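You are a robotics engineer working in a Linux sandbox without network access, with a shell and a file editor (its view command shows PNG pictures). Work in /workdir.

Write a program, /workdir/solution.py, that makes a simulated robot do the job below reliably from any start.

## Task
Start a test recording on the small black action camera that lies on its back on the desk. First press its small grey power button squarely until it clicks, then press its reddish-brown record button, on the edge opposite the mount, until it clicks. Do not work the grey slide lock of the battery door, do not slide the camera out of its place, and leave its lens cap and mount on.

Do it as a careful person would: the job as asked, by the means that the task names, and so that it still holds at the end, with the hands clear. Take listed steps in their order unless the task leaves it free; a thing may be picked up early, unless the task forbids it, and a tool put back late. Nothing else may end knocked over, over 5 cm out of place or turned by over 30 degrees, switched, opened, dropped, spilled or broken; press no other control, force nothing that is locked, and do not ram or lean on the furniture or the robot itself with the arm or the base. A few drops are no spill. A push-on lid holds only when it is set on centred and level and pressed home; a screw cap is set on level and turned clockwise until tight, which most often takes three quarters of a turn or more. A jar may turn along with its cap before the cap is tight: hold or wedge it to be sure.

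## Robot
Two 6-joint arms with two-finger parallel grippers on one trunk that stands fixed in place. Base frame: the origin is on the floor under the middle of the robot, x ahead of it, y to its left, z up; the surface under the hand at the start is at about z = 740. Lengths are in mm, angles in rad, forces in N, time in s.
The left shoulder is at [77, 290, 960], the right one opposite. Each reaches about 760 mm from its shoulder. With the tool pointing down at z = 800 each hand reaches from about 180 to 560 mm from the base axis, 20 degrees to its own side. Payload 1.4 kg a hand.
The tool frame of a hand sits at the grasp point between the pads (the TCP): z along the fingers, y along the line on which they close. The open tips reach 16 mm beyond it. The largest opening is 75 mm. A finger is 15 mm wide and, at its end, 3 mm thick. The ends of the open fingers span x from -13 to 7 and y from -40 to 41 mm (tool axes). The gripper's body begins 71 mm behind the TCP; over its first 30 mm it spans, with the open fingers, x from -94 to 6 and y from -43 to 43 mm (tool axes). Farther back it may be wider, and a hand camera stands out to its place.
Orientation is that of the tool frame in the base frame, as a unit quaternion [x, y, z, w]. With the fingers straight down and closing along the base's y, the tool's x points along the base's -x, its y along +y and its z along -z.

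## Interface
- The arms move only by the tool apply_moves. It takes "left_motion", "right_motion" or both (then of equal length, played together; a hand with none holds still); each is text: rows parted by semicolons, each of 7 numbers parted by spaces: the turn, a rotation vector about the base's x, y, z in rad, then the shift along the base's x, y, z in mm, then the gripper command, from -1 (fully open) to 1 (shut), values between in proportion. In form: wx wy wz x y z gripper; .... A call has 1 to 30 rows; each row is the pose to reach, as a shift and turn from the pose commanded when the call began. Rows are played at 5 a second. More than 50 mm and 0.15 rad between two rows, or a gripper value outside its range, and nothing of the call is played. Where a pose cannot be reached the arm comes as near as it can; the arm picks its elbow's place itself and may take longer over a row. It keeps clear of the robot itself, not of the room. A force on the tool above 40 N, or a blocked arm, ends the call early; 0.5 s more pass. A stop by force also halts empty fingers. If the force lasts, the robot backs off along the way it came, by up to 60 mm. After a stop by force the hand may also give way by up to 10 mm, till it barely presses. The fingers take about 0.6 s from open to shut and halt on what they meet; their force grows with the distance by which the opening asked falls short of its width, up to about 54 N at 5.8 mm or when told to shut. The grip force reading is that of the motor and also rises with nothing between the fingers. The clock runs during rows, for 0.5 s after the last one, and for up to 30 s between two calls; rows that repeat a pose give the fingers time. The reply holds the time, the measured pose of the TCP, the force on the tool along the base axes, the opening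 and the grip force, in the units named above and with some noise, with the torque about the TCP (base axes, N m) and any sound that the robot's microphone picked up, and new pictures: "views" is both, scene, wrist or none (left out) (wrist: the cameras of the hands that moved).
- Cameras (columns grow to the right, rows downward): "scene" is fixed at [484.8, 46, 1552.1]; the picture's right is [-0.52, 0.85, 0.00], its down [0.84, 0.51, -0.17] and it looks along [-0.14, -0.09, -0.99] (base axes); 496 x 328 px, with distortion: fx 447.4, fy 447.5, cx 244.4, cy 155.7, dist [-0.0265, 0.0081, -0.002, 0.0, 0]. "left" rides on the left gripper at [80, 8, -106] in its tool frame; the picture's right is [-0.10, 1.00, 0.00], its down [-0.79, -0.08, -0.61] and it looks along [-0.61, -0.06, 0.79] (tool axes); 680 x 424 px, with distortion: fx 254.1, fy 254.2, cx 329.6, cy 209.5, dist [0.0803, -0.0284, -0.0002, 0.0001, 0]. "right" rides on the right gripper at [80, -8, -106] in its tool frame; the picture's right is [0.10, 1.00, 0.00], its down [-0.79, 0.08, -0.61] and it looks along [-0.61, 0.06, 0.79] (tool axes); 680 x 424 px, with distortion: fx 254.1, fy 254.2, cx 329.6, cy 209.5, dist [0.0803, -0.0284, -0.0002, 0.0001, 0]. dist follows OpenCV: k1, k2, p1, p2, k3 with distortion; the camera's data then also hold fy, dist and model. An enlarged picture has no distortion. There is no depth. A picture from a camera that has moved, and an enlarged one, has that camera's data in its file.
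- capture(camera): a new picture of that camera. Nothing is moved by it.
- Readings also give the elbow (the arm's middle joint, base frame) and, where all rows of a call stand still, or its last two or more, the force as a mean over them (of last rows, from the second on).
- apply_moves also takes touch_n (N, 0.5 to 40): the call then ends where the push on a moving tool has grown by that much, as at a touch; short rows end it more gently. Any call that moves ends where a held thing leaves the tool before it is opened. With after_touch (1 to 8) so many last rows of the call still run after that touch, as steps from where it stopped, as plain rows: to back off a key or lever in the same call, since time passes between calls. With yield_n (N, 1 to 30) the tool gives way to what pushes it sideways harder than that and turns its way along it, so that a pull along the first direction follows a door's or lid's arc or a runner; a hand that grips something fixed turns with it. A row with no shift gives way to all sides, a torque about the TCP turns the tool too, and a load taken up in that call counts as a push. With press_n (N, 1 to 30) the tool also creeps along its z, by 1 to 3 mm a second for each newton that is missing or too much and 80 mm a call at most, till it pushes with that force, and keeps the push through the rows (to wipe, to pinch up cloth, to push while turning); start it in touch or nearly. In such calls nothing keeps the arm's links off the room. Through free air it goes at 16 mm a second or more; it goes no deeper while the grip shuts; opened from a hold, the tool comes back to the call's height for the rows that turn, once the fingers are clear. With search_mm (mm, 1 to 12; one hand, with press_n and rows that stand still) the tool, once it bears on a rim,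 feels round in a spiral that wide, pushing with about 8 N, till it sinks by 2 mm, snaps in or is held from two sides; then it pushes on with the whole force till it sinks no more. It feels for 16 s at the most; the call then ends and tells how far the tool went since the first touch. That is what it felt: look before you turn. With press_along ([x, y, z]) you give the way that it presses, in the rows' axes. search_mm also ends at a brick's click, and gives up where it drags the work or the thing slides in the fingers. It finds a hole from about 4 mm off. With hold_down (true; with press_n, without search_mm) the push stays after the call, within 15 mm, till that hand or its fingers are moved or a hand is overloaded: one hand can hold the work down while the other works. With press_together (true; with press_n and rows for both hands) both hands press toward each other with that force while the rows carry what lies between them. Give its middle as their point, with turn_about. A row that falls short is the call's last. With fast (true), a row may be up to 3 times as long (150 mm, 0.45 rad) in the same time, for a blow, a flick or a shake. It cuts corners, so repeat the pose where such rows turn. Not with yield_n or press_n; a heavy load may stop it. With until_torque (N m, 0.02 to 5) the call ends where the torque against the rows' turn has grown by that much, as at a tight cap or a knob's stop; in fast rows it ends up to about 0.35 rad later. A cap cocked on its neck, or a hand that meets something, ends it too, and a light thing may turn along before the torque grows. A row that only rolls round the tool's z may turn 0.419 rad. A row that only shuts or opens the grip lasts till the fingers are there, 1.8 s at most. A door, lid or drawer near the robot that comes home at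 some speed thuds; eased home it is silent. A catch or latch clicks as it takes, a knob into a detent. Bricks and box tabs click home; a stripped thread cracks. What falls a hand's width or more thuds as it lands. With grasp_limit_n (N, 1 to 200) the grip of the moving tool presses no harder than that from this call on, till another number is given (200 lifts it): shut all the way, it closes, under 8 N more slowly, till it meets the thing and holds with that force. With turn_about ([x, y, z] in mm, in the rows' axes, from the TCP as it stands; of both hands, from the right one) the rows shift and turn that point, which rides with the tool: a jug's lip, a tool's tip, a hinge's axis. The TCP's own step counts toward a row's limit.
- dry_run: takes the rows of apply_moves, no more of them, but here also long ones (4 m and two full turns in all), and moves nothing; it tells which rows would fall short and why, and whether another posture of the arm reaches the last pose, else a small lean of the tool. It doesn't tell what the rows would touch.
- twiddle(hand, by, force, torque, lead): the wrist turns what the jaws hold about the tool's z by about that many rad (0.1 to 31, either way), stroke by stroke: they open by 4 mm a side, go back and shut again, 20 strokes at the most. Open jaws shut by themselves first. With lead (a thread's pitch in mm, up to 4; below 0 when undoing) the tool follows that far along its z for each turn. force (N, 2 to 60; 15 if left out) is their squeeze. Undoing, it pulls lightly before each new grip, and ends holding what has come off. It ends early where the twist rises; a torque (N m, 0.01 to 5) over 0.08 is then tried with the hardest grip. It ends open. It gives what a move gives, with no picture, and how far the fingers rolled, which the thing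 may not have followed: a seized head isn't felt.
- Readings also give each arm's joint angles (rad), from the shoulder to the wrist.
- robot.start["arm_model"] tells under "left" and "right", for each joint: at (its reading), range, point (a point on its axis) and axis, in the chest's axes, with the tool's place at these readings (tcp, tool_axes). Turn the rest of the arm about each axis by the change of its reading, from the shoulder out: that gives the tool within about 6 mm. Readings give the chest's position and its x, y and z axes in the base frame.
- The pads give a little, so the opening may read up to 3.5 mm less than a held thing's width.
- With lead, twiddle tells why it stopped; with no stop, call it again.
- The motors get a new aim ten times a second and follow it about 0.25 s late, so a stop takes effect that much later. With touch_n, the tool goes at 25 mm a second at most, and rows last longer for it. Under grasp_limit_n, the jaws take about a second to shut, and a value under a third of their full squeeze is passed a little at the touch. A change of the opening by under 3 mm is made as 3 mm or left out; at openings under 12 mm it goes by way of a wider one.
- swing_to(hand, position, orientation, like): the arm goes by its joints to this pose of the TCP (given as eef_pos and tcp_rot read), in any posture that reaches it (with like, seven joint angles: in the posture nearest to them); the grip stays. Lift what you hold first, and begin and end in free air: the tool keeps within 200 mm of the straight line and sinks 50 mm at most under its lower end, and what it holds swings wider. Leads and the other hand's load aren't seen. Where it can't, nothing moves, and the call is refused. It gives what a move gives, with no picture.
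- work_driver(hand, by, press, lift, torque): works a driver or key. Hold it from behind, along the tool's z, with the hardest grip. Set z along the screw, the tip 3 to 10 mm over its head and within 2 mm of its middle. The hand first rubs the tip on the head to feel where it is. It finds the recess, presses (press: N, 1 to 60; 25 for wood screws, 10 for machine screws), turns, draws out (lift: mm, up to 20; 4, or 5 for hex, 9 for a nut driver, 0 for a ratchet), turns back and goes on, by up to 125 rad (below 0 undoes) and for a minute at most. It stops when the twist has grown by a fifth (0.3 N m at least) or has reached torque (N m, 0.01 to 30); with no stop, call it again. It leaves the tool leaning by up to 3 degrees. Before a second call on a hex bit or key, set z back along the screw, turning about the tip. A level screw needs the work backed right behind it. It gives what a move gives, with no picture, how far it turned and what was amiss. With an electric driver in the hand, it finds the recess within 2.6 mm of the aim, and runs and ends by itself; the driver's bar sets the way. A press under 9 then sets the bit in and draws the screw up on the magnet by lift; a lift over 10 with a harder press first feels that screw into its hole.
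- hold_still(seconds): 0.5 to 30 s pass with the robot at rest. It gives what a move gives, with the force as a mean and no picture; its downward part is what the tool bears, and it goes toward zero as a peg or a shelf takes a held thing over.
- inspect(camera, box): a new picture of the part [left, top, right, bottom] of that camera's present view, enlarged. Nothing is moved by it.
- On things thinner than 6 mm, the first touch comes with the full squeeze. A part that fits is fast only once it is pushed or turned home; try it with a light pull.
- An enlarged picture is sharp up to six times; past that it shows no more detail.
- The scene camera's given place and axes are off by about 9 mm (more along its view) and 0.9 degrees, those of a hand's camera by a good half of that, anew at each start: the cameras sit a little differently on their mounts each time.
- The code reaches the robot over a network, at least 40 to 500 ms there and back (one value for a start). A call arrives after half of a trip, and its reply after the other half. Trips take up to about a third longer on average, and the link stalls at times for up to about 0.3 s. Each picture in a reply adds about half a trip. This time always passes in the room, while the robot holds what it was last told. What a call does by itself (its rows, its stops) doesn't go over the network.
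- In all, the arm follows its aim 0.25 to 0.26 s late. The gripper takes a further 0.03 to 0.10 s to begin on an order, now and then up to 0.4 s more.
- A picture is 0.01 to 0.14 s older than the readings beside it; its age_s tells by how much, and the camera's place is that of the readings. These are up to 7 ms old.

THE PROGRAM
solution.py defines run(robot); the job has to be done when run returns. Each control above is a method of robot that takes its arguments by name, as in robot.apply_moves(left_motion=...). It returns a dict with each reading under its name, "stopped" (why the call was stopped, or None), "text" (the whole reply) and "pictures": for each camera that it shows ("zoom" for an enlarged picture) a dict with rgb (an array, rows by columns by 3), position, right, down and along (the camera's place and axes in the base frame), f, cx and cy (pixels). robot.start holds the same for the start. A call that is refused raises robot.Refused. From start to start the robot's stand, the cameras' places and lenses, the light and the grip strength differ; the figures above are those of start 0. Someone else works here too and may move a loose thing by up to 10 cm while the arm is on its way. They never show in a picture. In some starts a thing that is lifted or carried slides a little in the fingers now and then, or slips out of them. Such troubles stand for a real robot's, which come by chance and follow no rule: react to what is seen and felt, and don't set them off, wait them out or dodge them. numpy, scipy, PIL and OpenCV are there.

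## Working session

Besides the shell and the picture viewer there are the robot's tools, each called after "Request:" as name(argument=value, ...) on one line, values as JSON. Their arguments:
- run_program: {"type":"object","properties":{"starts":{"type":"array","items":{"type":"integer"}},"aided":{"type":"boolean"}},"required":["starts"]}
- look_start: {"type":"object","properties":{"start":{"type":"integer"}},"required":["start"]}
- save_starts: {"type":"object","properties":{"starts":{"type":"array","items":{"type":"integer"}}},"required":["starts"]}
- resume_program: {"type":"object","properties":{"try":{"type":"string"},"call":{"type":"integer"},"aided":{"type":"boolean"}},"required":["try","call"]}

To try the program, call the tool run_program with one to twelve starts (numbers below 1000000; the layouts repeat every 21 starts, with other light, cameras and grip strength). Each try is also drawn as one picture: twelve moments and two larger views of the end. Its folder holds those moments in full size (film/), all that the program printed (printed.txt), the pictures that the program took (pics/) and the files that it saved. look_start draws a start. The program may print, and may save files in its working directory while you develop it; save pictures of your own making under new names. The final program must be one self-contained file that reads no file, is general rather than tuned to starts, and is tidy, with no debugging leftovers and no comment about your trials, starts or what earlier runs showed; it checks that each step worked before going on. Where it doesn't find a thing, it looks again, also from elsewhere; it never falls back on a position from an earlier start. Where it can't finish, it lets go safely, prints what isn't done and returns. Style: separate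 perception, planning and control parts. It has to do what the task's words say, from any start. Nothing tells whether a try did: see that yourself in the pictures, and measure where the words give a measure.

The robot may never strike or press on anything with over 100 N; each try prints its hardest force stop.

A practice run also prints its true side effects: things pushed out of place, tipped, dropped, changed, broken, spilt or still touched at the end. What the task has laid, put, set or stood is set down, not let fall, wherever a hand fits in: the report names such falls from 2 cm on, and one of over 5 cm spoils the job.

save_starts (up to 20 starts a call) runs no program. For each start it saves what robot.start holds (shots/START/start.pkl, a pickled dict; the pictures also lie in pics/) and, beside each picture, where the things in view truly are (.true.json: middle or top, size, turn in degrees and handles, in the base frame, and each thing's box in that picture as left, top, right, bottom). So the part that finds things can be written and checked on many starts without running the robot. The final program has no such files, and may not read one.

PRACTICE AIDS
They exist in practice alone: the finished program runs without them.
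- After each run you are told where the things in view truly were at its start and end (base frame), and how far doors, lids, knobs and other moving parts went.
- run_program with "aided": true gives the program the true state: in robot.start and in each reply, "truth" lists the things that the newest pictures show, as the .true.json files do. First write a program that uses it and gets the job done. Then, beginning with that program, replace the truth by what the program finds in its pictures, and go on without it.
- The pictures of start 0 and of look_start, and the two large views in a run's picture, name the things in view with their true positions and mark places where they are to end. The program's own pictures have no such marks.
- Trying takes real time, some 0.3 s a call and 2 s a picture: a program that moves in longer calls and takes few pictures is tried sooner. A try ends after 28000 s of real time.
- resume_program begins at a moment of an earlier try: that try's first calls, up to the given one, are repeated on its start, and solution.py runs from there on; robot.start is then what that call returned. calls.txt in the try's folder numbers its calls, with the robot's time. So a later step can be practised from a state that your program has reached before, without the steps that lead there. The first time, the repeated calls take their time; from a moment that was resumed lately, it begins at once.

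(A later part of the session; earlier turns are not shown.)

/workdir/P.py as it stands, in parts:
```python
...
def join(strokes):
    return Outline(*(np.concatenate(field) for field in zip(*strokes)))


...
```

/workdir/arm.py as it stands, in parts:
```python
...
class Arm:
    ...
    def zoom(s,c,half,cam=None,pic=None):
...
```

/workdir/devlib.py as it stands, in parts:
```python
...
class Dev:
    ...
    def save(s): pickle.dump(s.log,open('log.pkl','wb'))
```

View /workdir/pics/q.png

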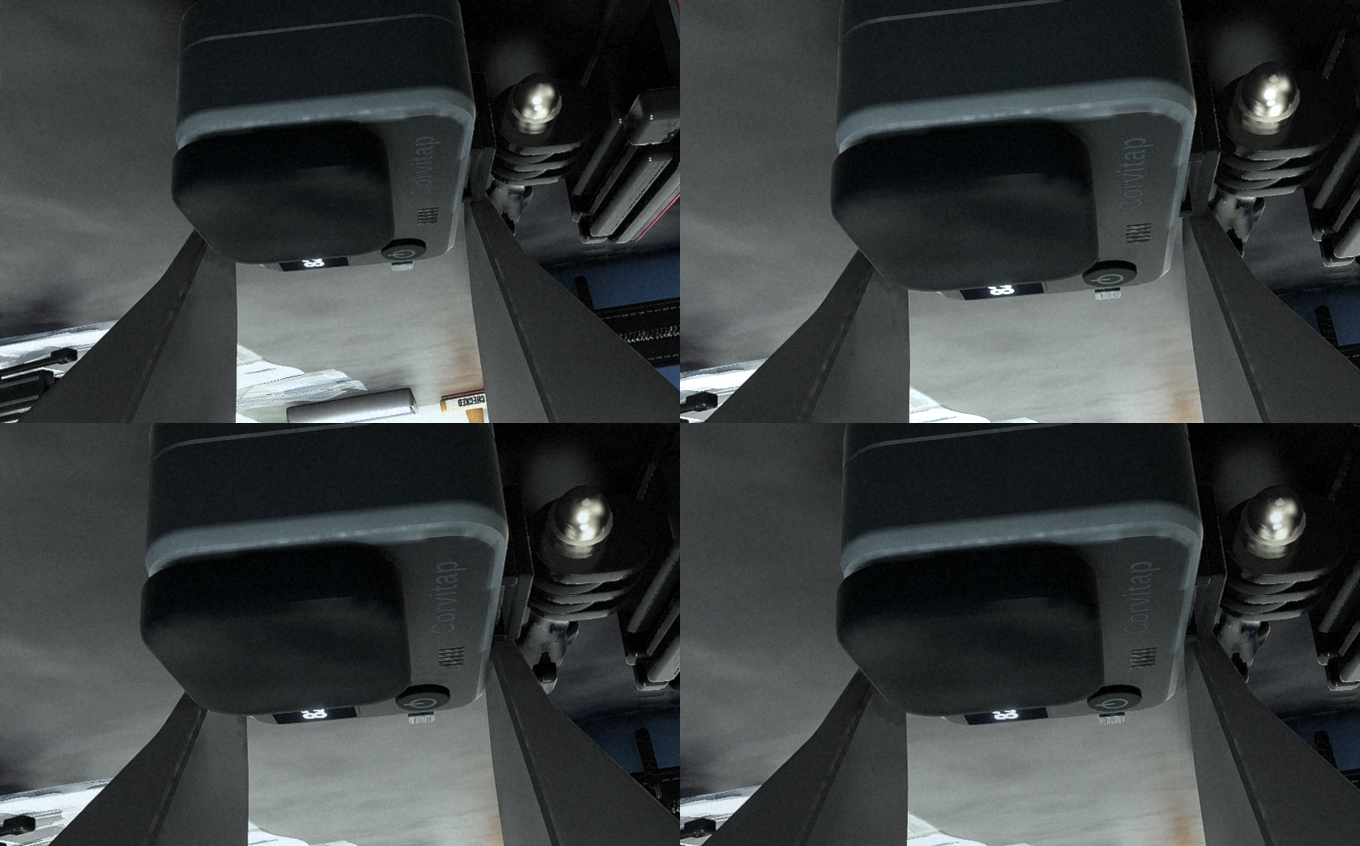

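```bash
cd /workdir && sed -n 318,614p final_candidate.py
```

```text
    grid = np.arange(-int(radius * density) - margin, int(radius * density) + margin + 1) / density
    pixels = view.project(place + np.dstack(np.meshgrid(grid, grid, 0))).astype(np.float32)
    image = view.blurred(max(0.3 * view.scale(place) / density, 0.3))
    top = cv2.remap(image, pixels, None, cv2.INTER_LINEAR, borderMode=cv2.BORDER_REPLICATE)
    top = cv2.GaussianBlur(top, (0, 0), 0.6)
    gx, gy = (cv2.Sobel(top, cv2.CV_32F, *order, scale=1 / 8) for order in ((1, 0), (0, 1)))
    size = np.hypot(gx, gy) + 1e-6
    strength = view.shows(pixels) * size ** 2 / (size ** 2 + 0.25 ** 2)
    maps = []
    for angle in np.arange(sectors) * 2 * np.pi / sectors:
        response = strength * np.maximum((gx * np.cos(angle) + gy * np.sin(angle)) / size, 0) ** 8
        maps.append(cv2.GaussianBlur(cv2.dilate(response.astype(np.float32), np.ones((3, 3))), (0, 0), 1.0))
    maps = np.array(maps) - cv2.blur(np.mean(maps, axis=0), (15, 15))

    def onto_top_view(points):
        flat = points + (view.eye - points) * (place[2] - points[:, 2:]) / (view.eye[2] - points[:, 2:])
        return (flat - place)[:, :2] * density

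    span, matches = len(grid) - 2 * margin, []
    for pose in poses:
        outline = camera_outline(pose.inverse()(view.eye))
        cells, normals = draw(onto_top_view, pose, select(outline, outline.part != SYMBOL_PART))
        cells = np.clip(np.round(cells).astype(int) + margin, 0, 2 * margin)
        facing = np.round(np.arctan2(normals[:, 1], normals[:, 0]) / (2 * np.pi) * sectors).astype(int) % sectors
        votes = np.zeros((span, span), np.float32)
        for (column, row), sector in zip(cells, facing):
            votes += maps[sector, row:row + span, column:column + span]
        row, column = np.unravel_index(votes.argmax(), votes.shape)
        nearness = (view.eye - pose.t)[2] / (view.eye - place)[2]
        shift = np.array([grid[column + margin], grid[row + margin], 0]) * nearness
        matches.append((votes.max() / len(cells), pose.moved(shift)))
    return sorted(matches, key=lambda match: -match[0])


def yaw_of(pose):
    return np.arctan2(pose.R[1, 0], pose.R[0, 0])


def likely_poses(view, place, radius, count):
    """The best distinct matches of the camera around a place, however it is turned."""
    distinct = []
    for score, pose in match_poses(view, place, radius, lying_poses(view, place, np.radians(np.arange(0, 360, 6)))):
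        ways = [other.way_to(pose) for _, other in distinct]
        if all(np.linalg.norm(way[:3]) > 20 or abs(way[5]) > 0.3 for way in ways):
            distinct.append((score, pose))
        if len(distinct) == count:
            break
    return distinct


def is_camera(sighting):
    parts = sighting.parts
    return sighting.score > 0.75 and parts[CAP_PART] > 0.6 and parts[SYMBOL_PART] + parts[DISPLAY_PART] > 0.9


def camera_near(view, guess):
    """The camera, if it lies within about 20 mm of the guess; else None."""
    poses = lying_poses(view, guess.t, yaw_of(guess) + np.radians([-5, 0, 5]),
                        (-16, -8, 0, 8, 16, 24), np.radians([-4, 0, 4]))
    fits = [fit_camera(view, pose) for _, pose in match_poses(view, guess.t, 20, poses)[:4]]
    return max(filter(is_camera, fits), key=lambda fit: fit.score, default=None)


def camera_still_at(view, last):
    """The camera about where it last was; else None.

    At a grazing angle little of its face shows, and the fit is then held close to the last pose.
    """
    for fit in (fit_camera, camera_near):
        seen = fit(view, last)
        if seen and seen.score > 0.8:
            return seen
    held = fit_camera(view, last, leeway=np.repeat([0.3, 0.001], 3))
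    return held if held.score > 0.5 else None


def camera_around(view, place, radius):
    """The camera, if it lies anywhere within the radius; else None."""
    fits = [camera_near(view, pose) for _, pose in likely_poses(view, place, radius, 3)]
    return max(filter(None, fits), key=lambda fit: fit.score, default=None)


def match_fingers(shots, nominal):
    """Slide the fingers' outline around its nominal pose in the hand camera's frame."""
    shifts = np.stack(np.meshgrid(*(np.arange(-18, 18, step) for step in (0.35, 0.6, 1.0))), axis=-1).reshape(-1, 3)
    votes = np.zeros(len(shifts))
    for view, opening in shots:
        outline = select(finger_outline(opening), slice(None, None, 2))
        normals = draw(view.project, view.pose @ nominal, outline)[1]
        image = view.blurred(1.0) - view.blurred(4.0)
        gx, gy = (cv2.Sobel(image, cv2.CV_32F, *order, scale=1 / 8) for order in ((1, 0), (0, 1)))
        for point, normal in zip(nominal(outline.points), normals):
            response = (gx * normal[0] + gy * normal[1]) ** 2 / (gx ** 2 + gy ** 2 + 0.05 ** 2)
            pixels = np.clip(np.round(view.project(view.pose(point + shifts))).astype(int), 0, view.size - 1)
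            votes += response[pixels[:, 1], pixels[:, 0]]
    return nominal.moved(shifts[votes.argmax()])


def fit_fingers(shots, nominal):
    """The tool's true pose in the hand camera's frame, from views at two openings."""
    pose = match_fingers(shots, nominal)
    for reach in (1.5, 1, 0.6, 0.5):
        each = []
        for view, opening in shots:
            misses = edge_misses(view, view.blurred(0.9), view.pose @ pose, finger_outline(opening), reach, 0.08, True)
            each.append(misses._replace(jacobian=misses.jacobian @ np.kron(np.eye(2), view.pose.R)))
        misses = Misses(*(np.concatenate(field) for field in zip(*each)))
        motion, agree = robust_motion(misses, pose.way_to(nominal), [20, 20, 20, 0.01, 0.01, 0.01])
        pose = pose.moved(motion[:3], motion[3:])
    return Sighting(pose, agree.sum() / max(len(agree), 100), None)


def display_image(view, camera):
    """The display away from the lens cap, as if seen from straight above; hidden parts are dark."""
    across, down = np.arange(DISPLAY[2, 0] - 1, 12, -0.2), np.arange(DISPLAY[0, 1] + 1, DISPLAY[2, 1] - 1, 0.2)
    pixels = view.project(camera(np.dstack(np.meshgrid(across, down, DISPLAY[0, 2])))).astype(np.float32)
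    image = cv2.GaussianBlur(cv2.remap(view.grey, pixels, None, cv2.INTER_LINEAR), (0, 0), 1.5)
    image[~view.shows(pixels)] = np.percentile(image, 10)
    return image


def is_lit(display):
    return np.percentile(display, 97) > 1.4 * np.percentile(display, 25)


def same_text(display, other):
    glyphs, other_glyphs = (image - image.mean(axis=1, keepdims=True) for image in (display, other))
    return cv2.matchTemplate(glyphs, other_glyphs[5:-5, 5:-5], cv2.TM_CCOEFF_NORMED).max() > 0.55


# ---------------------------------------------------------------------------------------
# Planning
# ---------------------------------------------------------------------------------------

SIDES = {"left": 1, "right": -1}
FINGERS_DOWN = turn(Y * np.pi)
HOVER = 80.0                              # height over the goal from which the hand takes aim
PINCH_OPENING = 54.0
PINCH_DEPTH = 11.5                        # of the fingertips under the camera's face

# The goal is the tool's pose in the action camera's frame when the fingers are in place.
Plan = namedtuple("Plan", "hand goal")


class Kinematics:
    def __init__(self, model, chest):
        limits = np.array(model["range"])
        self.free = np.flatnonzero(limits[:, 1] > limits[:, 0])
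        self.low, self.high = limits[self.free].T
        self.home = np.array(model["at"])[self.free]
        self.pivots = chest(np.array(model["point"])[self.free])
        self.axes = np.array([chest.R @ unit(model["axis"][k]) for k in self.free])
        tool_axes = np.array(model["tool_axes"])
        self.tool = chest @ Pose(axes_from(tool_axes[2], tool_axes[0]), model["tcp"])

    def forward(self, joints):
        """The tool's pose and its Jacobian."""
        link, pivots, axes = Pose(np.eye(3), np.zeros(3)), [], []
        for R, pivot, axis in zip(turn(self.axes * (joints - self.home)[:, None]), self.pivots, self.axes):
            pivots.append(link(pivot))
            axes.append(link.R @ axis)
            link = link @ Pose(R, pivot - R @ pivot)
        tool = link @ self.tool
        return tool, np.hstack([np.cross(axes, tool.t - pivots), axes]).T

    def inverse(self, target, joints):
        """Joint angles for the target near the given ones; None if it is out of reach."""
        weights = np.array([1, 1, 1, 200, 200, 200])
        for _ in range(40):
            tool, jacobian = self.forward(joints)
            error, jacobian = weights * tool.way_to(target), weights[:, None] * jacobian
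            if np.linalg.norm(error) < 0.05:
                return joints
            step = np.linalg.solve(jacobian.T @ jacobian + 25 * np.eye(6), jacobian.T @ error)
            joints = np.clip(joints + step * min(1, 0.4 / np.abs(step).max()), self.low, self.high)
        return None

    def reaches_easily(self, target):
        """Whether the target is reached with a bent elbow and away from the joint limits."""
        joints = self.inverse(target, self.home)
        return joints is not None and joints[2] > 0.7 and np.minimum(joints - self.low, self.high - joints).min() > 0.1


def search_places():
    """Places that cover the desk within reach, those in the middle first."""
    places = [np.array([x, y, FACE_HEIGHT]) for x in (340, 500, 660) for y in range(-320, 321, 160)]
    return sorted(places, key=lambda place: np.hypot(place[0] - 480, place[1]))


def parking_pose(hand):
    return Pose(FINGERS_DOWN, [300, 300 * SIDES[hand], DESK_HEIGHT + 240])


def lookout_poses(hand):
    """From these the hand camera sees the far and the near part of the desk past the fingers."""
    return [Pose(turn(-Y * lean) @ FINGERS_DOWN, [x, 120 * SIDES[hand], DESK_HEIGHT + 210])
            for x, lean in ((500, 0.35), (420, 0.05))]


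def fingertip_at(point, R):
    return Pose(R, point - R @ FINGERTIP)


def power_goals(camera, shoulder):
    """Shut fingers on the power button, with costs: the less they lean, the better.

    The arm reaches farther with the fingers leaning outward. The hand camera stands to the side
    of that lean, and the corner of the fingertips that it sees touches first.
    """
    outward = unit((POWER_BUTTON - camera.inverse()(shoulder)) * [1, 1, 0])
    for degrees in range(0, 42, 2):
        lean = np.radians(degrees)
        for side in (-1, 1):
            viewer = turn(Z * side * np.radians(80)) @ outward
            R = axes_from(outward * np.sin(lean) - Z * np.cos(lean) - 0.05 * viewer, viewer)
            corner = POWER_BUTTON + viewer + min(1 + 10 * lean, 2.5) * outward
            fingers_hide_face = viewer @ POWER_BUTTON > 0
            yield degrees + 10 * fingers_hide_face, fingertip_at(corner, R)


def record_goals(camera, shoulder):
    """One finger before the record button and the other in the gap beside the mount, with costs.

    However the fingers lean, their back edge enters that gap at the same place.
    """
    middle_y = (BODY.half_y + RECORD_FACE_Y) / 2 - 0.5
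    for degrees in range(4, 50, 2):
        pitch = np.radians(degrees)
        for side in (1, -1):
            R = axes_from(side * X * np.sin(pitch) - Z * np.cos(pitch), -side * X)
            from_middle = (PINCH_DEPTH - GAP_TOP_DEPTH) * np.tan(pitch) - GAP_HALF_WIDTH
            corner = [GAP_MIDDLE_X + side * from_middle, middle_y, -PINCH_DEPTH]
            yield abs(degrees - 20) + 10 * (side < 0), fingertip_at(corner, R)


def choose_plan(goals, camera, models, preferred):
    """The cheapest of the goals that one of the arms reaches, also from above; else None."""
    options = [(cost + 5 * (hand != preferred), Plan(hand, goal))
               for hand, model in models.items() for cost, goal in goals(camera, model.pivots[0])]
    for _, plan in sorted(options, key=lambda option: option[0]):
        if all(models[plan.hand].reaches_easily(camera @ plan.goal.moved(Z * height)) for height in (0, HOVER)):
            return plan
    return None


# ---------------------------------------------------------------------------------------
# Control
# ---------------------------------------------------------------------------------------

# The joints are soft: each trails its aim by its friction, and gives under a load.
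JOINT_LAG = np.array([3, 12, 8, 3, 5, 4]) * 1e-3
JOINT_STIFFNESS = np.array([80, 80, 80, 20, 15, 15]) * 1e3      # N mm per rad
SMOOTH_JOINTS = [0, 1, 3]                 # the elbow moves in jerks, so fine steps leave it still
PRESS_FORCES = (5.5, 9, 13, 18, 24)
PINCH_FORCES = (5, 8, 12, 17, 23, 30)
ATTEMPTS = 10


class Setback(Exception):
    """A step did not work; the job goes on from a safe place."""


class Link:
    """Passes calls to the robot, keeps its latest readings and listens for clicks."""

    def __init__(self, robot):
        self.robot, self.readings, self.clicked = robot, dict(robot.start), False

    def call(self, control, **arguments):
        reply = getattr(self.robot, control)(**arguments)
        self.readings.update(reply)
        self.clicked |= "click" in reply["text"]
        return reply


class Eye:
    """One of the robot's cameras; carrier() gives the pose of what it rides on."""

    def __init__(self, link, name, carrier=lambda: Pose(np.eye(3), np.zeros(3))):
        self.link, self.name, self.carrier = link, name, carrier
        self.lens = View(link.robot.start["pictures"][name])
        self.mount = carrier().inverse() @ self.lens.pose

    def as_at_start(self, point):
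        return (self.lens.pose @ (self.carrier() @ self.mount).inverse())(point)

    def faces(self, point):
        return self.lens.shows(self.lens.project(self.as_at_start(point)))

    def look_at(self, point, radius):
        box = self.lens.box_around(self.as_at_start(point), radius)
        return View(self.link.call("inspect", camera=self.name, box=box)["pictures"]["zoom"])

    def scan(self):
        """The action camera's pose, from enlarged pictures of the desk; None if it is not seen."""
        for place in search_places():
            if any(self.faces(place + 80 * way) for way in (X, -X, Y, -Y)):
```

```bash
cd /workdir && cat > src/x_pinch.py <<'E'


def run(robot):
    hand = "left"
    def rows(text, **k):
        r = robot.apply_moves(**{hand + "_motion": text}, **k)
        print(k, r["time"], r.get("heard"), r[hand + "_width"], r[hand + "_finger_force"], r[hand + "_eef_pos"], r[hand + "_contact_force"])
        return r
    still = lambda grip, n=6: ";".join([f"0 0 0 0 0 0 {grip}"] * n)
    g = 1 - 2 * 54 / 75
    r = rows(still(1), grasp_limit_n=FORCE); print(r["text"])
    robot.inspect(camera=hand, box=[280, 180, 350, 224])
    rows(still(g), grasp_limit_n=200)
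    rows(";".join(f"0 0 0 0 0 {z} {g}" for z in (10, 20, 30, 45, 60, 75, 75)))
    robot.inspect(camera=hand, box=[230, 60, 430, 185])
FORCE = 10
E
./build.sh src/x_pinch.py; cat build.sh
```

```text
#!/bin/bash
cd /workdir
cat src/a_geometry.py src/b_perception.py src/c_planning.py src/d_control.py > P.py
cat P.py "$@" > solution.py
python -c "import solution"
```

Request:
resume_program(try="runs/027_start1049", call=51, aided=true)

```text
start 1049: the program ran to its end; ended at 71 s after 5 calls; force stops 0; side effects: none; picture: runs/030_start1049/film.png
truly, at the start (base frame, mm): black lens cap middle [533.0, 26.0, 771.0], turned -3.0 degrees; action camera middle [549.0, 34.0, 757.0], turned -3.0 degrees; black storage case zip middle [620.0, -245.0, 767.0], slid to 0.0 (shut 104.0, open 0.0); tilting camera mount middle [551.0, 66.0, 756.0], turned -3.0 degrees; fitted adhesive base middle [552.0, 88.0, 758.0], turned -6.0 degrees; mount buckle middle [553.0, 81.0, 757.0], turned to 0.0 degrees (shut 0.0, open 50.0); mount thumb screw middle [574.0, 68.0, 757.0], turned to 0.0 degrees (shut 0.0, open 180.0); housing buckle middle [695.0, -131.0, 757.0], turned to 0.0 degrees (shut 0.0, open -50.0); housing thumb screw middle [700.0, -105.0, 757.0], turned to 0.0 degrees (shut 0.0, open 180.0); black storage case middle [693.0, -284.0, 758.0], turned -80.0 degrees; contents leaflet middle [714.0, -227.0, 740.0], its own corners [[662.0, -189.0, 740.0], [661.0, -263.0, 740.0], [766.0, -264.0, 740.0], [767.0, -190.0, 741.0]], 100% lying open; grey lens cloth middle [728.0, -122.0, 741.0], its own corners [[678.0, -53.0, 741.0], [672.0, -186.0, 743.0], [777.0, -191.0, 742.0], [784.0, -57.0, 741.0]], 100% lying open; clear dive housing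 middle [732.0, -112.0, 764.0], turned -78.0 degrees; clear cloth sleeve middle [728.0, -117.0, 741.0]; housing latch middle [731.0, -69.0, 754.0], turned to -0.0 degrees (shut 0.0, open 80.0); housing back door middle [740.0, -110.0, 743.0], turned to -0.0 degrees (shut 0.0, open 150.0)
truly, at the end (base frame, mm): camera power button middle [568.0, 45.0, 768.0], slid to -0.0 (shut 0.0, open 1.0); camera record button middle [565.0, 12.0, 752.0], slid to -0.0 (shut 0.0, open 1.0); black lens cap middle [532.0, 27.0, 771.0], turned 0.0 degrees; battery door slide lock middle [581.0, 45.0, 766.0], slid to -0.0 (shut 0.0, open 5.0); action camera middle [547.0, 35.0, 757.0], turned 0.0 degrees; tilting camera mount middle [547.0, 68.0, 756.0], turned 0.0 degrees; mount thumb screw middle [570.0, 71.0, 757.0], turned to 0.0 degrees (shut 0.0, open 180.0); mount buckle middle [549.0, 83.0, 757.0], turned to 0.0 degrees (shut 0.0, open 50.0); fitted adhesive base middle [547.0, 89.0, 758.0], turned -3.0 degrees; blue storage case zip middle [685.0, 107.0, 766.0], slid to 104.0 (shut 104.0, open 0.0); housing thumb screw middle [700.0, -105.0, 757.0], turned to 0.0 degrees (shut 0.0, open 180.0); housing latch middle [731.0, -69.0, 754.0], turned to -0.0 degrees (shut 0.0, open 80.0); housing buckle middle [695.0, -131.0, 757.0], turned to 0.0 degrees (shut 0.0, open -50.0); blue storage case lid middle [754.0, 154.0, 799.0], turned to -0.0 degrees (shut 0.0, open 180.0); clear dive housing middle [732.0, -112.0, 764.0], turned -78.0 degrees; blue storage case middle [753.0, 154.0, 758.0], turned -94.0 degrees
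truly, parts that move: black storage case zip slides from 104 (shut) to 0 (open) mm: 0 at the start, 0 to 0 on the way, 0 at the end; mount buckle turns from 0 (shut) to 50 (open) degrees: 0 at the start, 0 to 0 on the way, 0 at the end; mount thumb screw turns from 0 (shut) to 180 (open) degrees: 0 at the start, 0 to 0 on the way, 0 at the end; housing buckle turns from 0 (shut) to -50 (open) degrees: 0 at the start, 0 to 0 on the way, 0 at the end; housing thumb screw turns from 0 (shut) to 180 (open) degrees: 0 at the start, 0 to 0 on the way, 0 at the end; housing latch turns from 0 (shut) to 80 (open) degrees: -0 at the start, -0 to -0 on the way, -0 at the end; housing back door turns from 0 (shut) to 150 (open) degrees: -0 at the start, -0 to -0 on the way, -0 at the end; camera power button slides from 0 (shut) to 1 (open) mm: -0 at the start, -0 to -0 on the way, -0 at the end
{'grasp_limit_n': 10} 65.8 click 46.2 9.1 [564.3, 28.5, 769.6] [2.4, -2.4, 1.2]
time: 65.8
left_eef_pos: [564.3, 28.5, 769.6]
left_tcp_rot: [0.014, 0.958, 0.018, 0.287]
left_contact_force: [2.4, -2.4, 1.2]
left_mean force: [-2.14, 1.02, 1.49]
left_torque: [0.1, 0.1, -0.02]
left_width: 46.2
left_finger_force: 9.1
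left_joint angles: [0.553, 1.096, 0.0, 1.051, 0.497, 1.887, 0.442]
left_elbow: [277.0, 166.1, 1081.0]
right_eef_pos: [301.9, -300.3, 979.5]
right_tcp_rot: [0.003, 1.0, 0.001, 0.001]
right_contact_force: [2.0, -0.2, 0.4]
right_mean force: [1.64, 0.06, 0.02]
right_torque: [-0.02, -0.01, -0.02]
right_width: 75.0
right_finger_force: 0.0
right_joint angles: [-0.002, 0.051, 0.0, 1.775, 1.314, 1.569, 0.002]
right_elbow: [93.0, -299.9, 1224.1]
left joints allow a turn about the tool's z of: [2.443, -1.571]
chest position: [0.1, 0.1, 960.0]
chest axes: [[1.0, 0.0, 0.0], [0.0, 1.0, 0.0], [0.0, 0.0, 1.0]]
heard: click
{'grasp_limit_n': 200} 68.4 None 54.2 0.0 [563.9, 28.8, 769.3] [-1.3, 0.8, 0.6]
{} 70.6 None 54.2 0.2 [559.2, 32.6, 827.8] [-0.2, 0.1, -1.6]
```

```bash
cd /workdir && cat > q.py <<'E'
import sys,glob
from PIL import Image
fs=[]
for r in sys.argv[1:]:
    fs+=sorted(glob.glob(r+'/pics/*zoom.png'))[-2:]
ims=[Image.open(f).convert('RGB') for f in fs]
w,h=680,424
o=Image.new('RGB',(2*w,h*((len(ims)+1)//2)))
for i,m in enumerate(ims): o.paste(m.resize((w,h)),((i%2)*w,(i//2)*h))
o.save('pics/q.png')
E
python q.py runs/030_start1049
```

```text
(no output)
```

View /workdir/pics/q.png

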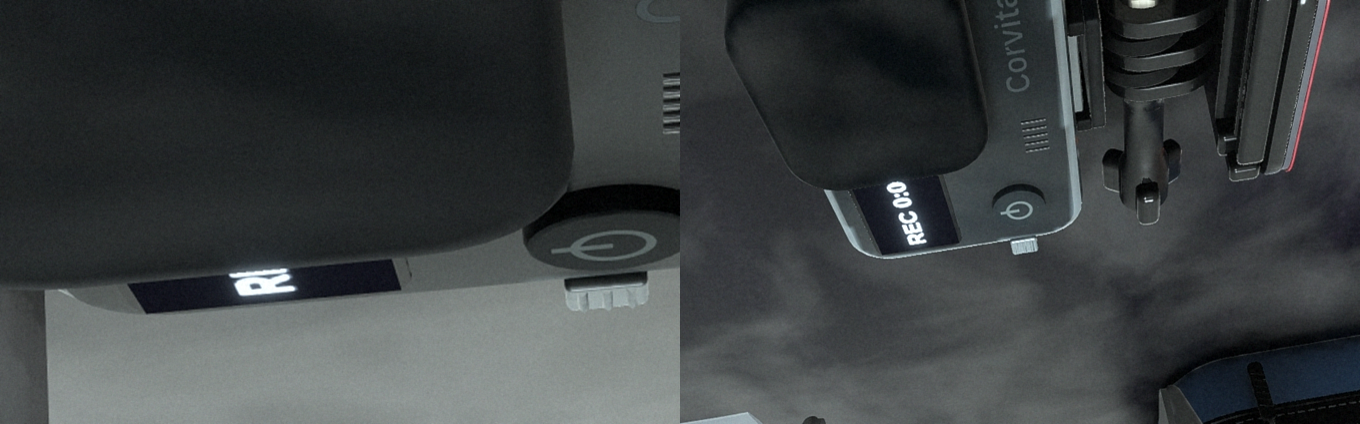

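```bash
cd /workdir && sed -i 's/^FORCE = .*/FORCE = 5/; s/; print(r\["text"\])//' src/x_pinch.py && ./build.sh src/x_pinch.py; cat tr.py | head -40; ls runs | wc -l
```

```text
import sys,re
for d in sys.argv[1:]:
    L=open(f'{d}/trace.txt').read().split('\n');print(d)
    out=[];cur=''
    for l in L:
        if l.startswith('tip'):
            v=[float(x) for x in re.match(r'tip \[(.*?)\]',l).group(1).split()]
            lit=float(re.search(r'lit (\S+)',l).group(1))>1.4
            if v[2]<22 : cur+=f" ({v[0]:.0f},{v[1]:.0f},{v[2]:.1f}){'*' if lit else ''}"
            elif v[2]>50 and cur: out.append(cur+(' up*' if lit else ' up')+(' ncc'+l.split('ncc')[1] if 'ncc' in l else ''));cur=''
        elif l.startswith('HEARD'): cur+=' C'*l.count('click')+(' '+l if 'click' not in l else '')
        elif l.startswith('PRESS') and float(l.split()[1])>0: cur+=' P'+l.split()[1]
        elif l.startswith('PINCH'): cur+=' '+' '.join(l.split()[:6])
    print('\n'.join(out+[cur]).rstrip())
91
```

Request:
resume_program(try="runs/027_start1049", call=51, aided=true)

```text
start 1049: the program ran to its end; ended at 71 s after 5 calls; force stops 0; side effects: none; picture: runs/031_start1049/film.png
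truly, at the start (base frame, mm): black lens cap middle [533.0, 26.0, 771.0], turned -3.0 degrees; action camera middle [549.0, 34.0, 757.0], turned -3.0 degrees; black storage case zip middle [620.0, -245.0, 767.0], slid to 0.0 (shut 104.0, open 0.0); tilting camera mount middle [551.0, 66.0, 756.0], turned -3.0 degrees; fitted adhesive base middle [552.0, 88.0, 758.0], turned -6.0 degrees; mount buckle middle [553.0, 81.0, 757.0], turned to 0.0 degrees (shut 0.0, open 50.0); mount thumb screw middle [574.0, 68.0, 757.0], turned to 0.0 degrees (shut 0.0, open 180.0); housing buckle middle [695.0, -131.0, 757.0], turned to 0.0 degrees (shut 0.0, open -50.0); housing thumb screw middle [700.0, -105.0, 757.0], turned to 0.0 degrees (shut 0.0, open 180.0); black storage case middle [693.0, -284.0, 758.0], turned -80.0 degrees; contents leaflet middle [714.0, -227.0, 740.0], its own corners [[662.0, -189.0, 740.0], [661.0, -263.0, 740.0], [766.0, -264.0, 740.0], [767.0, -190.0, 741.0]], 100% lying open; grey lens cloth middle [728.0, -122.0, 741.0], its own corners [[678.0, -53.0, 741.0], [672.0, -186.0, 743.0], [777.0, -191.0, 742.0], [784.0, -57.0, 741.0]], 100% lying open; clear dive housing middle [732.0, -112.0, 764.0], turned -78.0 degrees; clear cloth sleeve middle [728.0, -117.0, 741.0]; housing latch middle [731.0, -69.0, 754.0], turned to -0.0 degrees (shut 0.0, open 80.0); housing back door middle [740.0, -110.0, 743.0], turned to -0.0 degrees (shut 0.0, open 150.0)
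truly, at the end (base frame, mm): camera power button middle [567.0, 45.0, 768.0], slid to -0.0 (shut 0.0, open 1.0); camera record button middle [564.0, 12.0, 752.0], slid to -0.0 (shut 0.0, open 1.0); black lens cap middle [531.0, 27.0, 771.0], turned 1.0 degrees; battery door slide lock middle [580.0, 45.0, 766.0], slid to 0.0 (shut 0.0, open 5.0); action camera middle [546.0, 36.0, 757.0], turned 1.0 degrees; tilting camera mount middle [546.0, 68.0, 756.0], turned 1.0 degrees; mount thumb screw middle [569.0, 71.0, 757.0], turned to 0.0 degrees (shut 0.0, open 180.0); mount buckle middle [547.0, 83.0, 757.0], turned to 0.0 degrees (shut 0.0, open 50.0); fitted adhesive base middle [545.0, 90.0, 758.0], turned -2.0 degrees; blue storage case zip middle [685.0, 107.0, 766.0], slid to 104.0 (shut 104.0, open 0.0); housing thumb screw middle [700.0, -105.0, 757.0], turned to 0.0 degrees (shut 0.0, open 180.0); housing latch middle [731.0, -69.0, 754.0], turned to -0.0 degrees (shut 0.0, open 80.0); housing buckle middle [695.0, -131.0, 757.0], turned to 0.0 degrees (shut 0.0, open -50.0); blue storage case lid middle [754.0, 154.0, 799.0], turned to -0.0 degrees (shut 0.0, open 180.0); blue storage case middle [753.0, 154.0, 758.0], turned -94.0 degrees; clear dive housing middle [732.0, -112.0, 764.0], turned -78.0 degrees
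truly, parts that move: black storage case zip slides from 104 (shut) to 0 (open) mm: 0 at the start, 0 to 0 on the way, 0 at the end; mount buckle turns from 0 (shut) to 50 (open) degrees: 0 at the start, 0 to 0 on the way, 0 at the end; mount thumb screw turns from 0 (shut) to 180 (open) degrees: 0 at the start, 0 to 0 on the way, 0 at the end; housing buckle turns from 0 (shut) to -50 (open) degrees: 0 at the start, 0 to 0 on the way, 0 at the end; housing thumb screw turns from 0 (shut) to 180 (open) degrees: 0 at the start, 0 to 0 on the way, 0 at the end; housing latch turns from 0 (shut) to 80 (open) degrees: -0 at the start, -0 to -0 on the way, -0 at the end; housing back door turns from 0 (shut) to 150 (open) degrees: -0 at the start, -0 to -0 on the way, -0 at the end; camera power button slides from 0 (shut) to 1 (open) mm: -0 at the start, -0 to -0 on the way, -0 at the end
{'grasp_limit_n': 5} 65.8 click 46.5 7.2 [563.6, 29.0, 769.8] [-6.2, 3.4, 0.6]
{'grasp_limit_n': 200} 68.4 None 54.5 0.0 [564.2, 29.1, 767.6] [-3.9, 3.1, 0.5]
{} 70.6 None 54.5 0.0 [558.9, 32.7, 827.6] [0.9, -0.5, -1.3]
```

```bash
cd /workdir && python q.py runs/030_start1049 runs/031_start1049; grep -h PINCH runs/*/trace.txt | awk '{print $1,$2,$3,$4,$5,$6}' | head -80
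```

```text
PINCH 5 w 46.2 f 5.2
PINCH 5 w 46.2 f 8.3
PINCH 5 w 46.0 f 5.7
PINCH 5 w 46.2 f 5.6
PINCH 5 w 46.0 f 7.6
PINCH 5 w 46.0 f 8.5
PINCH 5 w 46.0 f 8.4
PINCH 5 w 46.0 f 7.9
PINCH 5 w 46.0 f 9.2
PINCH 5 w 46.2 f 7.2
PINCH 5 w 46.2 f 6.0
PINCH 5 w 46.0 f 9.5
PINCH 5 w 46.2 f 6.5
PINCH 5 w 46.2 f 6.7
PINCH 5 w 46.2 f 4.5
PINCH 5 w 46.2 f 5.4
PINCH 5 w 46.1 f 9.6
PINCH 5 w 46.2 f 6.9
PINCH 5 w 46.2 f 5.6
PINCH 5 w 46.1 f 8.9
PINCH 5 w 46.0 f 9.4
PINCH 5 w 46.2 f 7.5
PINCH 25 w 45.8 f 25.4
PINCH 25 w 45.9 f 21.7
PINCH 5 w 46.2 f 6.2
PINCH 25 w 45.9 f 20.7
PINCH 5 w 46.2 f 3.9
PINCH 25 w 45.8 f 22.7
PINCH 5 w 46.0 f 6.7
PINCH 25 w 45.8 f 21.9
PINCH 5 w 46.0 f 9.6
PINCH 25 w 45.9 f 21.1
PINCH 5 w 46.1 f 7.2
PINCH 25 w 45.9 f 25.0
PINCH 5 w 46.2 f 5.4
PINCH 25 w 45.9 f 21.5
PINCH 5 w 46.2 f 5.6
PINCH 25 w 45.9 f 22.0
PINCH 5 w 46.2 f 6.6
PINCH 25 w 46.1 f 21.5
PINCH 5 w 46.1 f 6.2
PINCH 5 w 45.9 f 7.7
PINCH 5 w 46.0 f 6.3
PINCH 5 w 46.0 f 8.8
PINCH 5 w 45.9 f 6.3
PINCH 25 w 45.9 f 24.6
PINCH 5 w 46.2 f 6.5
PINCH 25 w 45.8 f 20.2
PINCH 5 w 46.1 f 6.3
PINCH 25 w 45.9 f 21.2
PINCH 5 w 46.1 f 6.3
PINCH 25 w 45.8 f 21.4
PINCH 5 w 46.0 f 7.1
PINCH 25 w 45.8 f 20.9
PINCH 25 w 45.9 f 20.7
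PINCH 5 w 46.1 f 9.0
PINCH 25 w 45.9 f 22.1
PINCH 5 w 46.2 f 6.1
PINCH 25 w 46.0 f 24.4
PINCH 5 w 46.0 f 8.6
PINCH 25 w 46.0 f 22.4
PINCH 5 w 46.0 f 6.7
PINCH 5 w 46.0 f 6.3
```

View /workdir/pics/q.png

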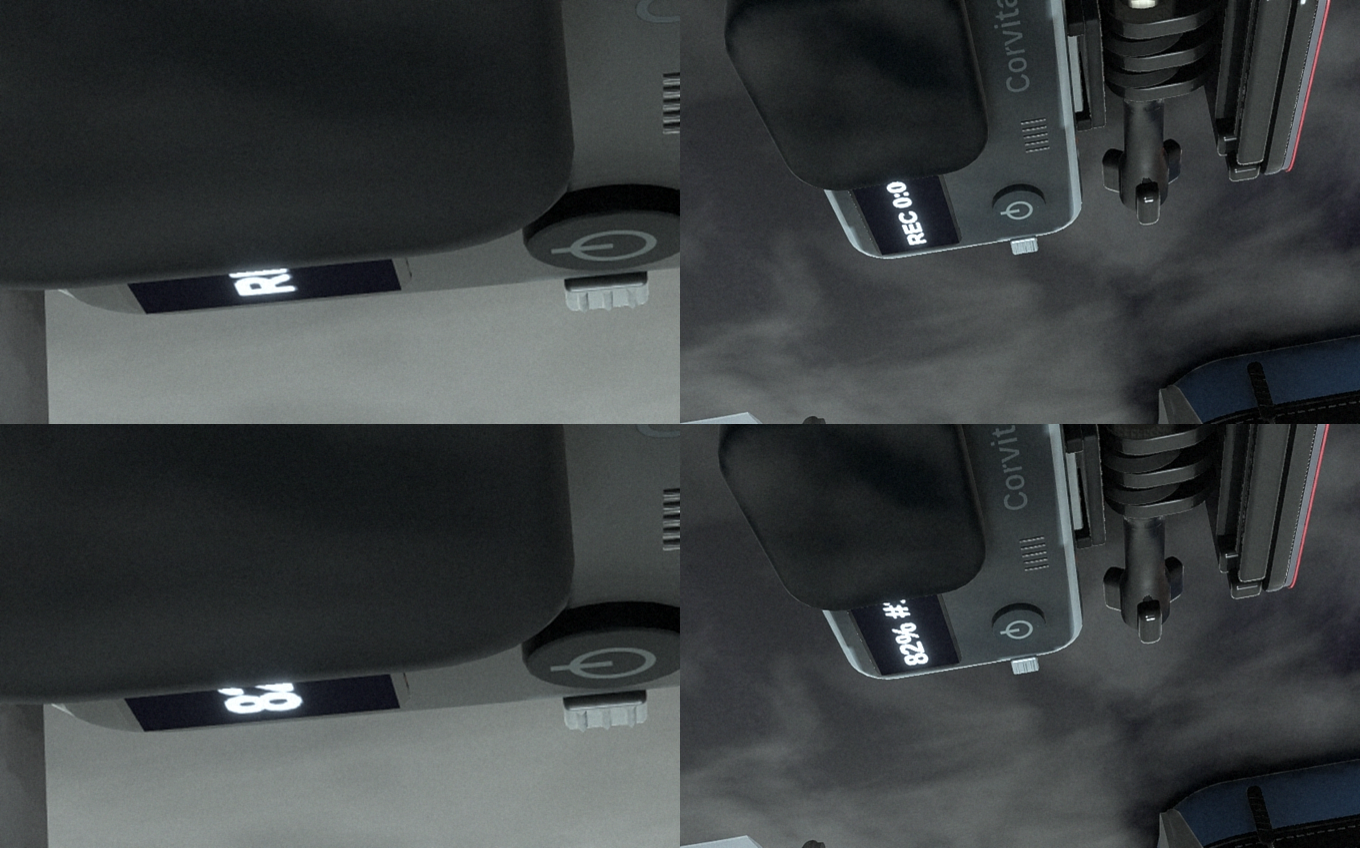

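```bash
cd /workdir && sed -i 's/^FORCE = .*/FORCE = 12/' src/x_pinch.py && ./build.sh src/x_pinch.py
```

```text
(no output)
```

Request:
resume_program(try="runs/027_start1049", call=51, aided=true)

```text
start 1049: the program ran to its end; ended at 71 s after 5 calls; force stops 0; side effects: none; picture: runs/032_start1049/film.png
truly, at the start (base frame, mm): black lens cap middle [533.0, 26.0, 771.0], turned -3.0 degrees; action camera middle [549.0, 34.0, 757.0], turned -3.0 degrees; black storage case zip middle [620.0, -245.0, 767.0], slid to 0.0 (shut 104.0, open 0.0); tilting camera mount middle [551.0, 66.0, 756.0], turned -3.0 degrees; fitted adhesive base middle [552.0, 88.0, 758.0], turned -6.0 degrees; mount buckle middle [553.0, 81.0, 757.0], turned to 0.0 degrees (shut 0.0, open 50.0); mount thumb screw middle [574.0, 68.0, 757.0], turned to 0.0 degrees (shut 0.0, open 180.0); housing buckle middle [695.0, -131.0, 757.0], turned to 0.0 degrees (shut 0.0, open -50.0); housing thumb screw middle [700.0, -105.0, 757.0], turned to 0.0 degrees (shut 0.0, open 180.0); black storage case middle [693.0, -284.0, 758.0], turned -80.0 degrees; contents leaflet middle [714.0, -227.0, 740.0], its own corners [[662.0, -189.0, 740.0], [661.0, -263.0, 740.0], [766.0, -264.0, 740.0], [767.0, -190.0, 741.0]], 100% lying open; grey lens cloth middle [728.0, -122.0, 741.0], its own corners [[678.0, -53.0, 741.0], [672.0, -186.0, 743.0], [777.0, -191.0, 742.0], [784.0, -57.0, 741.0]], 100% lying open; clear dive housing middle [732.0, -112.0, 764.0], turned -78.0 degrees; clear cloth sleeve middle [728.0, -117.0, 741.0]; housing latch middle [731.0, -69.0, 754.0], turned to -0.0 degrees (shut 0.0, open 80.0); housing back door middle [740.0, -110.0,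 743.0], turned to -0.0 degrees (shut 0.0, open 150.0)
truly, at the end (base frame, mm): camera power button middle [568.0, 45.0, 768.0], slid to -0.0 (shut 0.0, open 1.0); camera record button middle [565.0, 12.0, 752.0], slid to -0.0 (shut 0.0, open 1.0); black lens cap middle [532.0, 27.0, 771.0], turned 0.0 degrees; battery door slide lock middle [581.0, 45.0, 766.0], slid to -0.0 (shut 0.0, open 5.0); action camera middle [547.0, 35.0, 757.0], turned 0.0 degrees; tilting camera mount middle [547.0, 68.0, 756.0], turned 0.0 degrees; mount thumb screw middle [570.0, 71.0, 757.0], turned to 0.0 degrees (shut 0.0, open 180.0); mount buckle middle [549.0, 83.0, 757.0], turned to 0.0 degrees (shut 0.0, open 50.0); fitted adhesive base middle [547.0, 89.0, 758.0], turned -3.0 degrees; blue storage case zip middle [685.0, 107.0, 766.0], slid to 104.0 (shut 104.0, open 0.0); housing thumb screw middle [700.0, -105.0, 757.0], turned to 0.0 degrees (shut 0.0, open 180.0); housing latch middle [731.0, -69.0, 754.0], turned to -0.0 degrees (shut 0.0, open 80.0); housing buckle middle [695.0, -131.0, 757.0], turned to 0.0 degrees (shut 0.0, open -50.0); blue storage case lid middle [754.0, 154.0, 799.0], turned to -0.0 degrees (shut 0.0, open 180.0); clear dive housing middle [732.0, -112.0, 764.0], turned -78.0 degrees; blue storage case middle [753.0, 154.0, 758.0], turned -94.0 degrees
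truly, parts that move: black storage case zip slides from 104 (shut) to 0 (open) mm: 0 at the start, 0 to 0 on the way, 0 at the end; mount buckle turns from 0 (shut) to 50 (open) degrees: 0 at the start, 0 to 0 on the way, 0 at the end; mount thumb screw turns from 0 (shut) to 180 (open) degrees: 0 at the start, 0 to 0 on the way, 0 at the end; housing buckle turns from 0 (shut) to -50 (open) degrees: 0 at the start, 0 to 0 on the way, 0 at the end; housing thumb screw turns from 0 (shut) to 180 (open) degrees: 0 at the start, 0 to 0 on the way, 0 at the end; housing latch turns from 0 (shut) to 80 (open) degrees: -0 at the start, -0 to -0 on the way, -0 at the end; housing back door turns from 0 (shut) to 150 (open) degrees: -0 at the start, -0 to -0 on the way, -0 at the end; camera power button slides from 0 (shut) to 1 (open) mm: -0 at the start, -0 to -0 on the way, -0 at the end
{'grasp_limit_n': 12} 65.8 click 46.2 9.1 [564.3, 28.5, 769.6] [2.4, -2.4, 1.2]
{'grasp_limit_n': 200} 68.4 None 54.2 0.0 [563.9, 28.8, 769.3] [-1.3, 0.8, 0.6]
{} 70.6 None 54.2 0.2 [559.2, 32.6, 827.8] [-0.2, 0.1, -1.6]
```

```bash
cd /workdir && python q.py runs/032_start1049 && grep -n "PINCH_FORCES" -r src && cat last.py
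```

```text
src/d_control.py:10:PINCH_FORCES = (5, 8, 12, 17, 23, 30)
src/d_control.py:307:        for force in PINCH_FORCES:
import sys,glob,cv2,numpy as np
ims=[]
for d in sys.argv[1:]:
    f=sorted(glob.glob(d+'/pics/*_zoom.png'))[-1]
    i=cv2.resize(cv2.imread(f),(400,250),interpolation=cv2.INTER_AREA)
    i=(255*(i/255.)**.7).astype(np.uint8)
    cv2.putText(i,d.split('start')[1],(5,20),0,.7,(0,255,255),2); ims.append(i)
while len(ims)%4: ims.append(0*ims[0])
cv2.imwrite('pics/last.png',np.vstack([np.hstack(ims[k:k+4]) for k in range(0,len(ims),4)]))
```

View /workdir/pics/q.png

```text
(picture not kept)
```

```bash
cd /workdir && sed -i 's/^PINCH_FORCES = .*/PINCH_FORCES = (12, 17, 23, 30)           # a lighter, slower squeeze may switch the button twice/' src/d_control.py && ./build.sh && diff solution.py final_candidate.py; md5sum solution.py; tail -18 solution.py
```

```text
572c572
< PINCH_FORCES = (12, 17, 23, 30)           # a lighter, slower squeeze may switch the button twice
---
> PINCH_FORCES = (5, 8, 12, 17, 23, 30)
58199c0a408c27522c50e025fa8c92a1  solution.py
                print("Setback:", setback)
        return False


def run(robot):
    job = Job(robot)
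    try:
        recording = job.persist(ATTEMPTS, job.withdraw, job.switch_on, job.start_recording)
    finally:
        clear = job.persist(3, job.withdraw)
    if recording:
        print("Done: the camera is on and recording.")
    elif job.standby is not None:
        print("Not done: the camera was switched on, but no recording was seen to start.")
    else:
        print("Not done: the camera was not seen to be on, and no recording was started.")
    if not clear:
        print("Not done: the arm could not be parked.")
```

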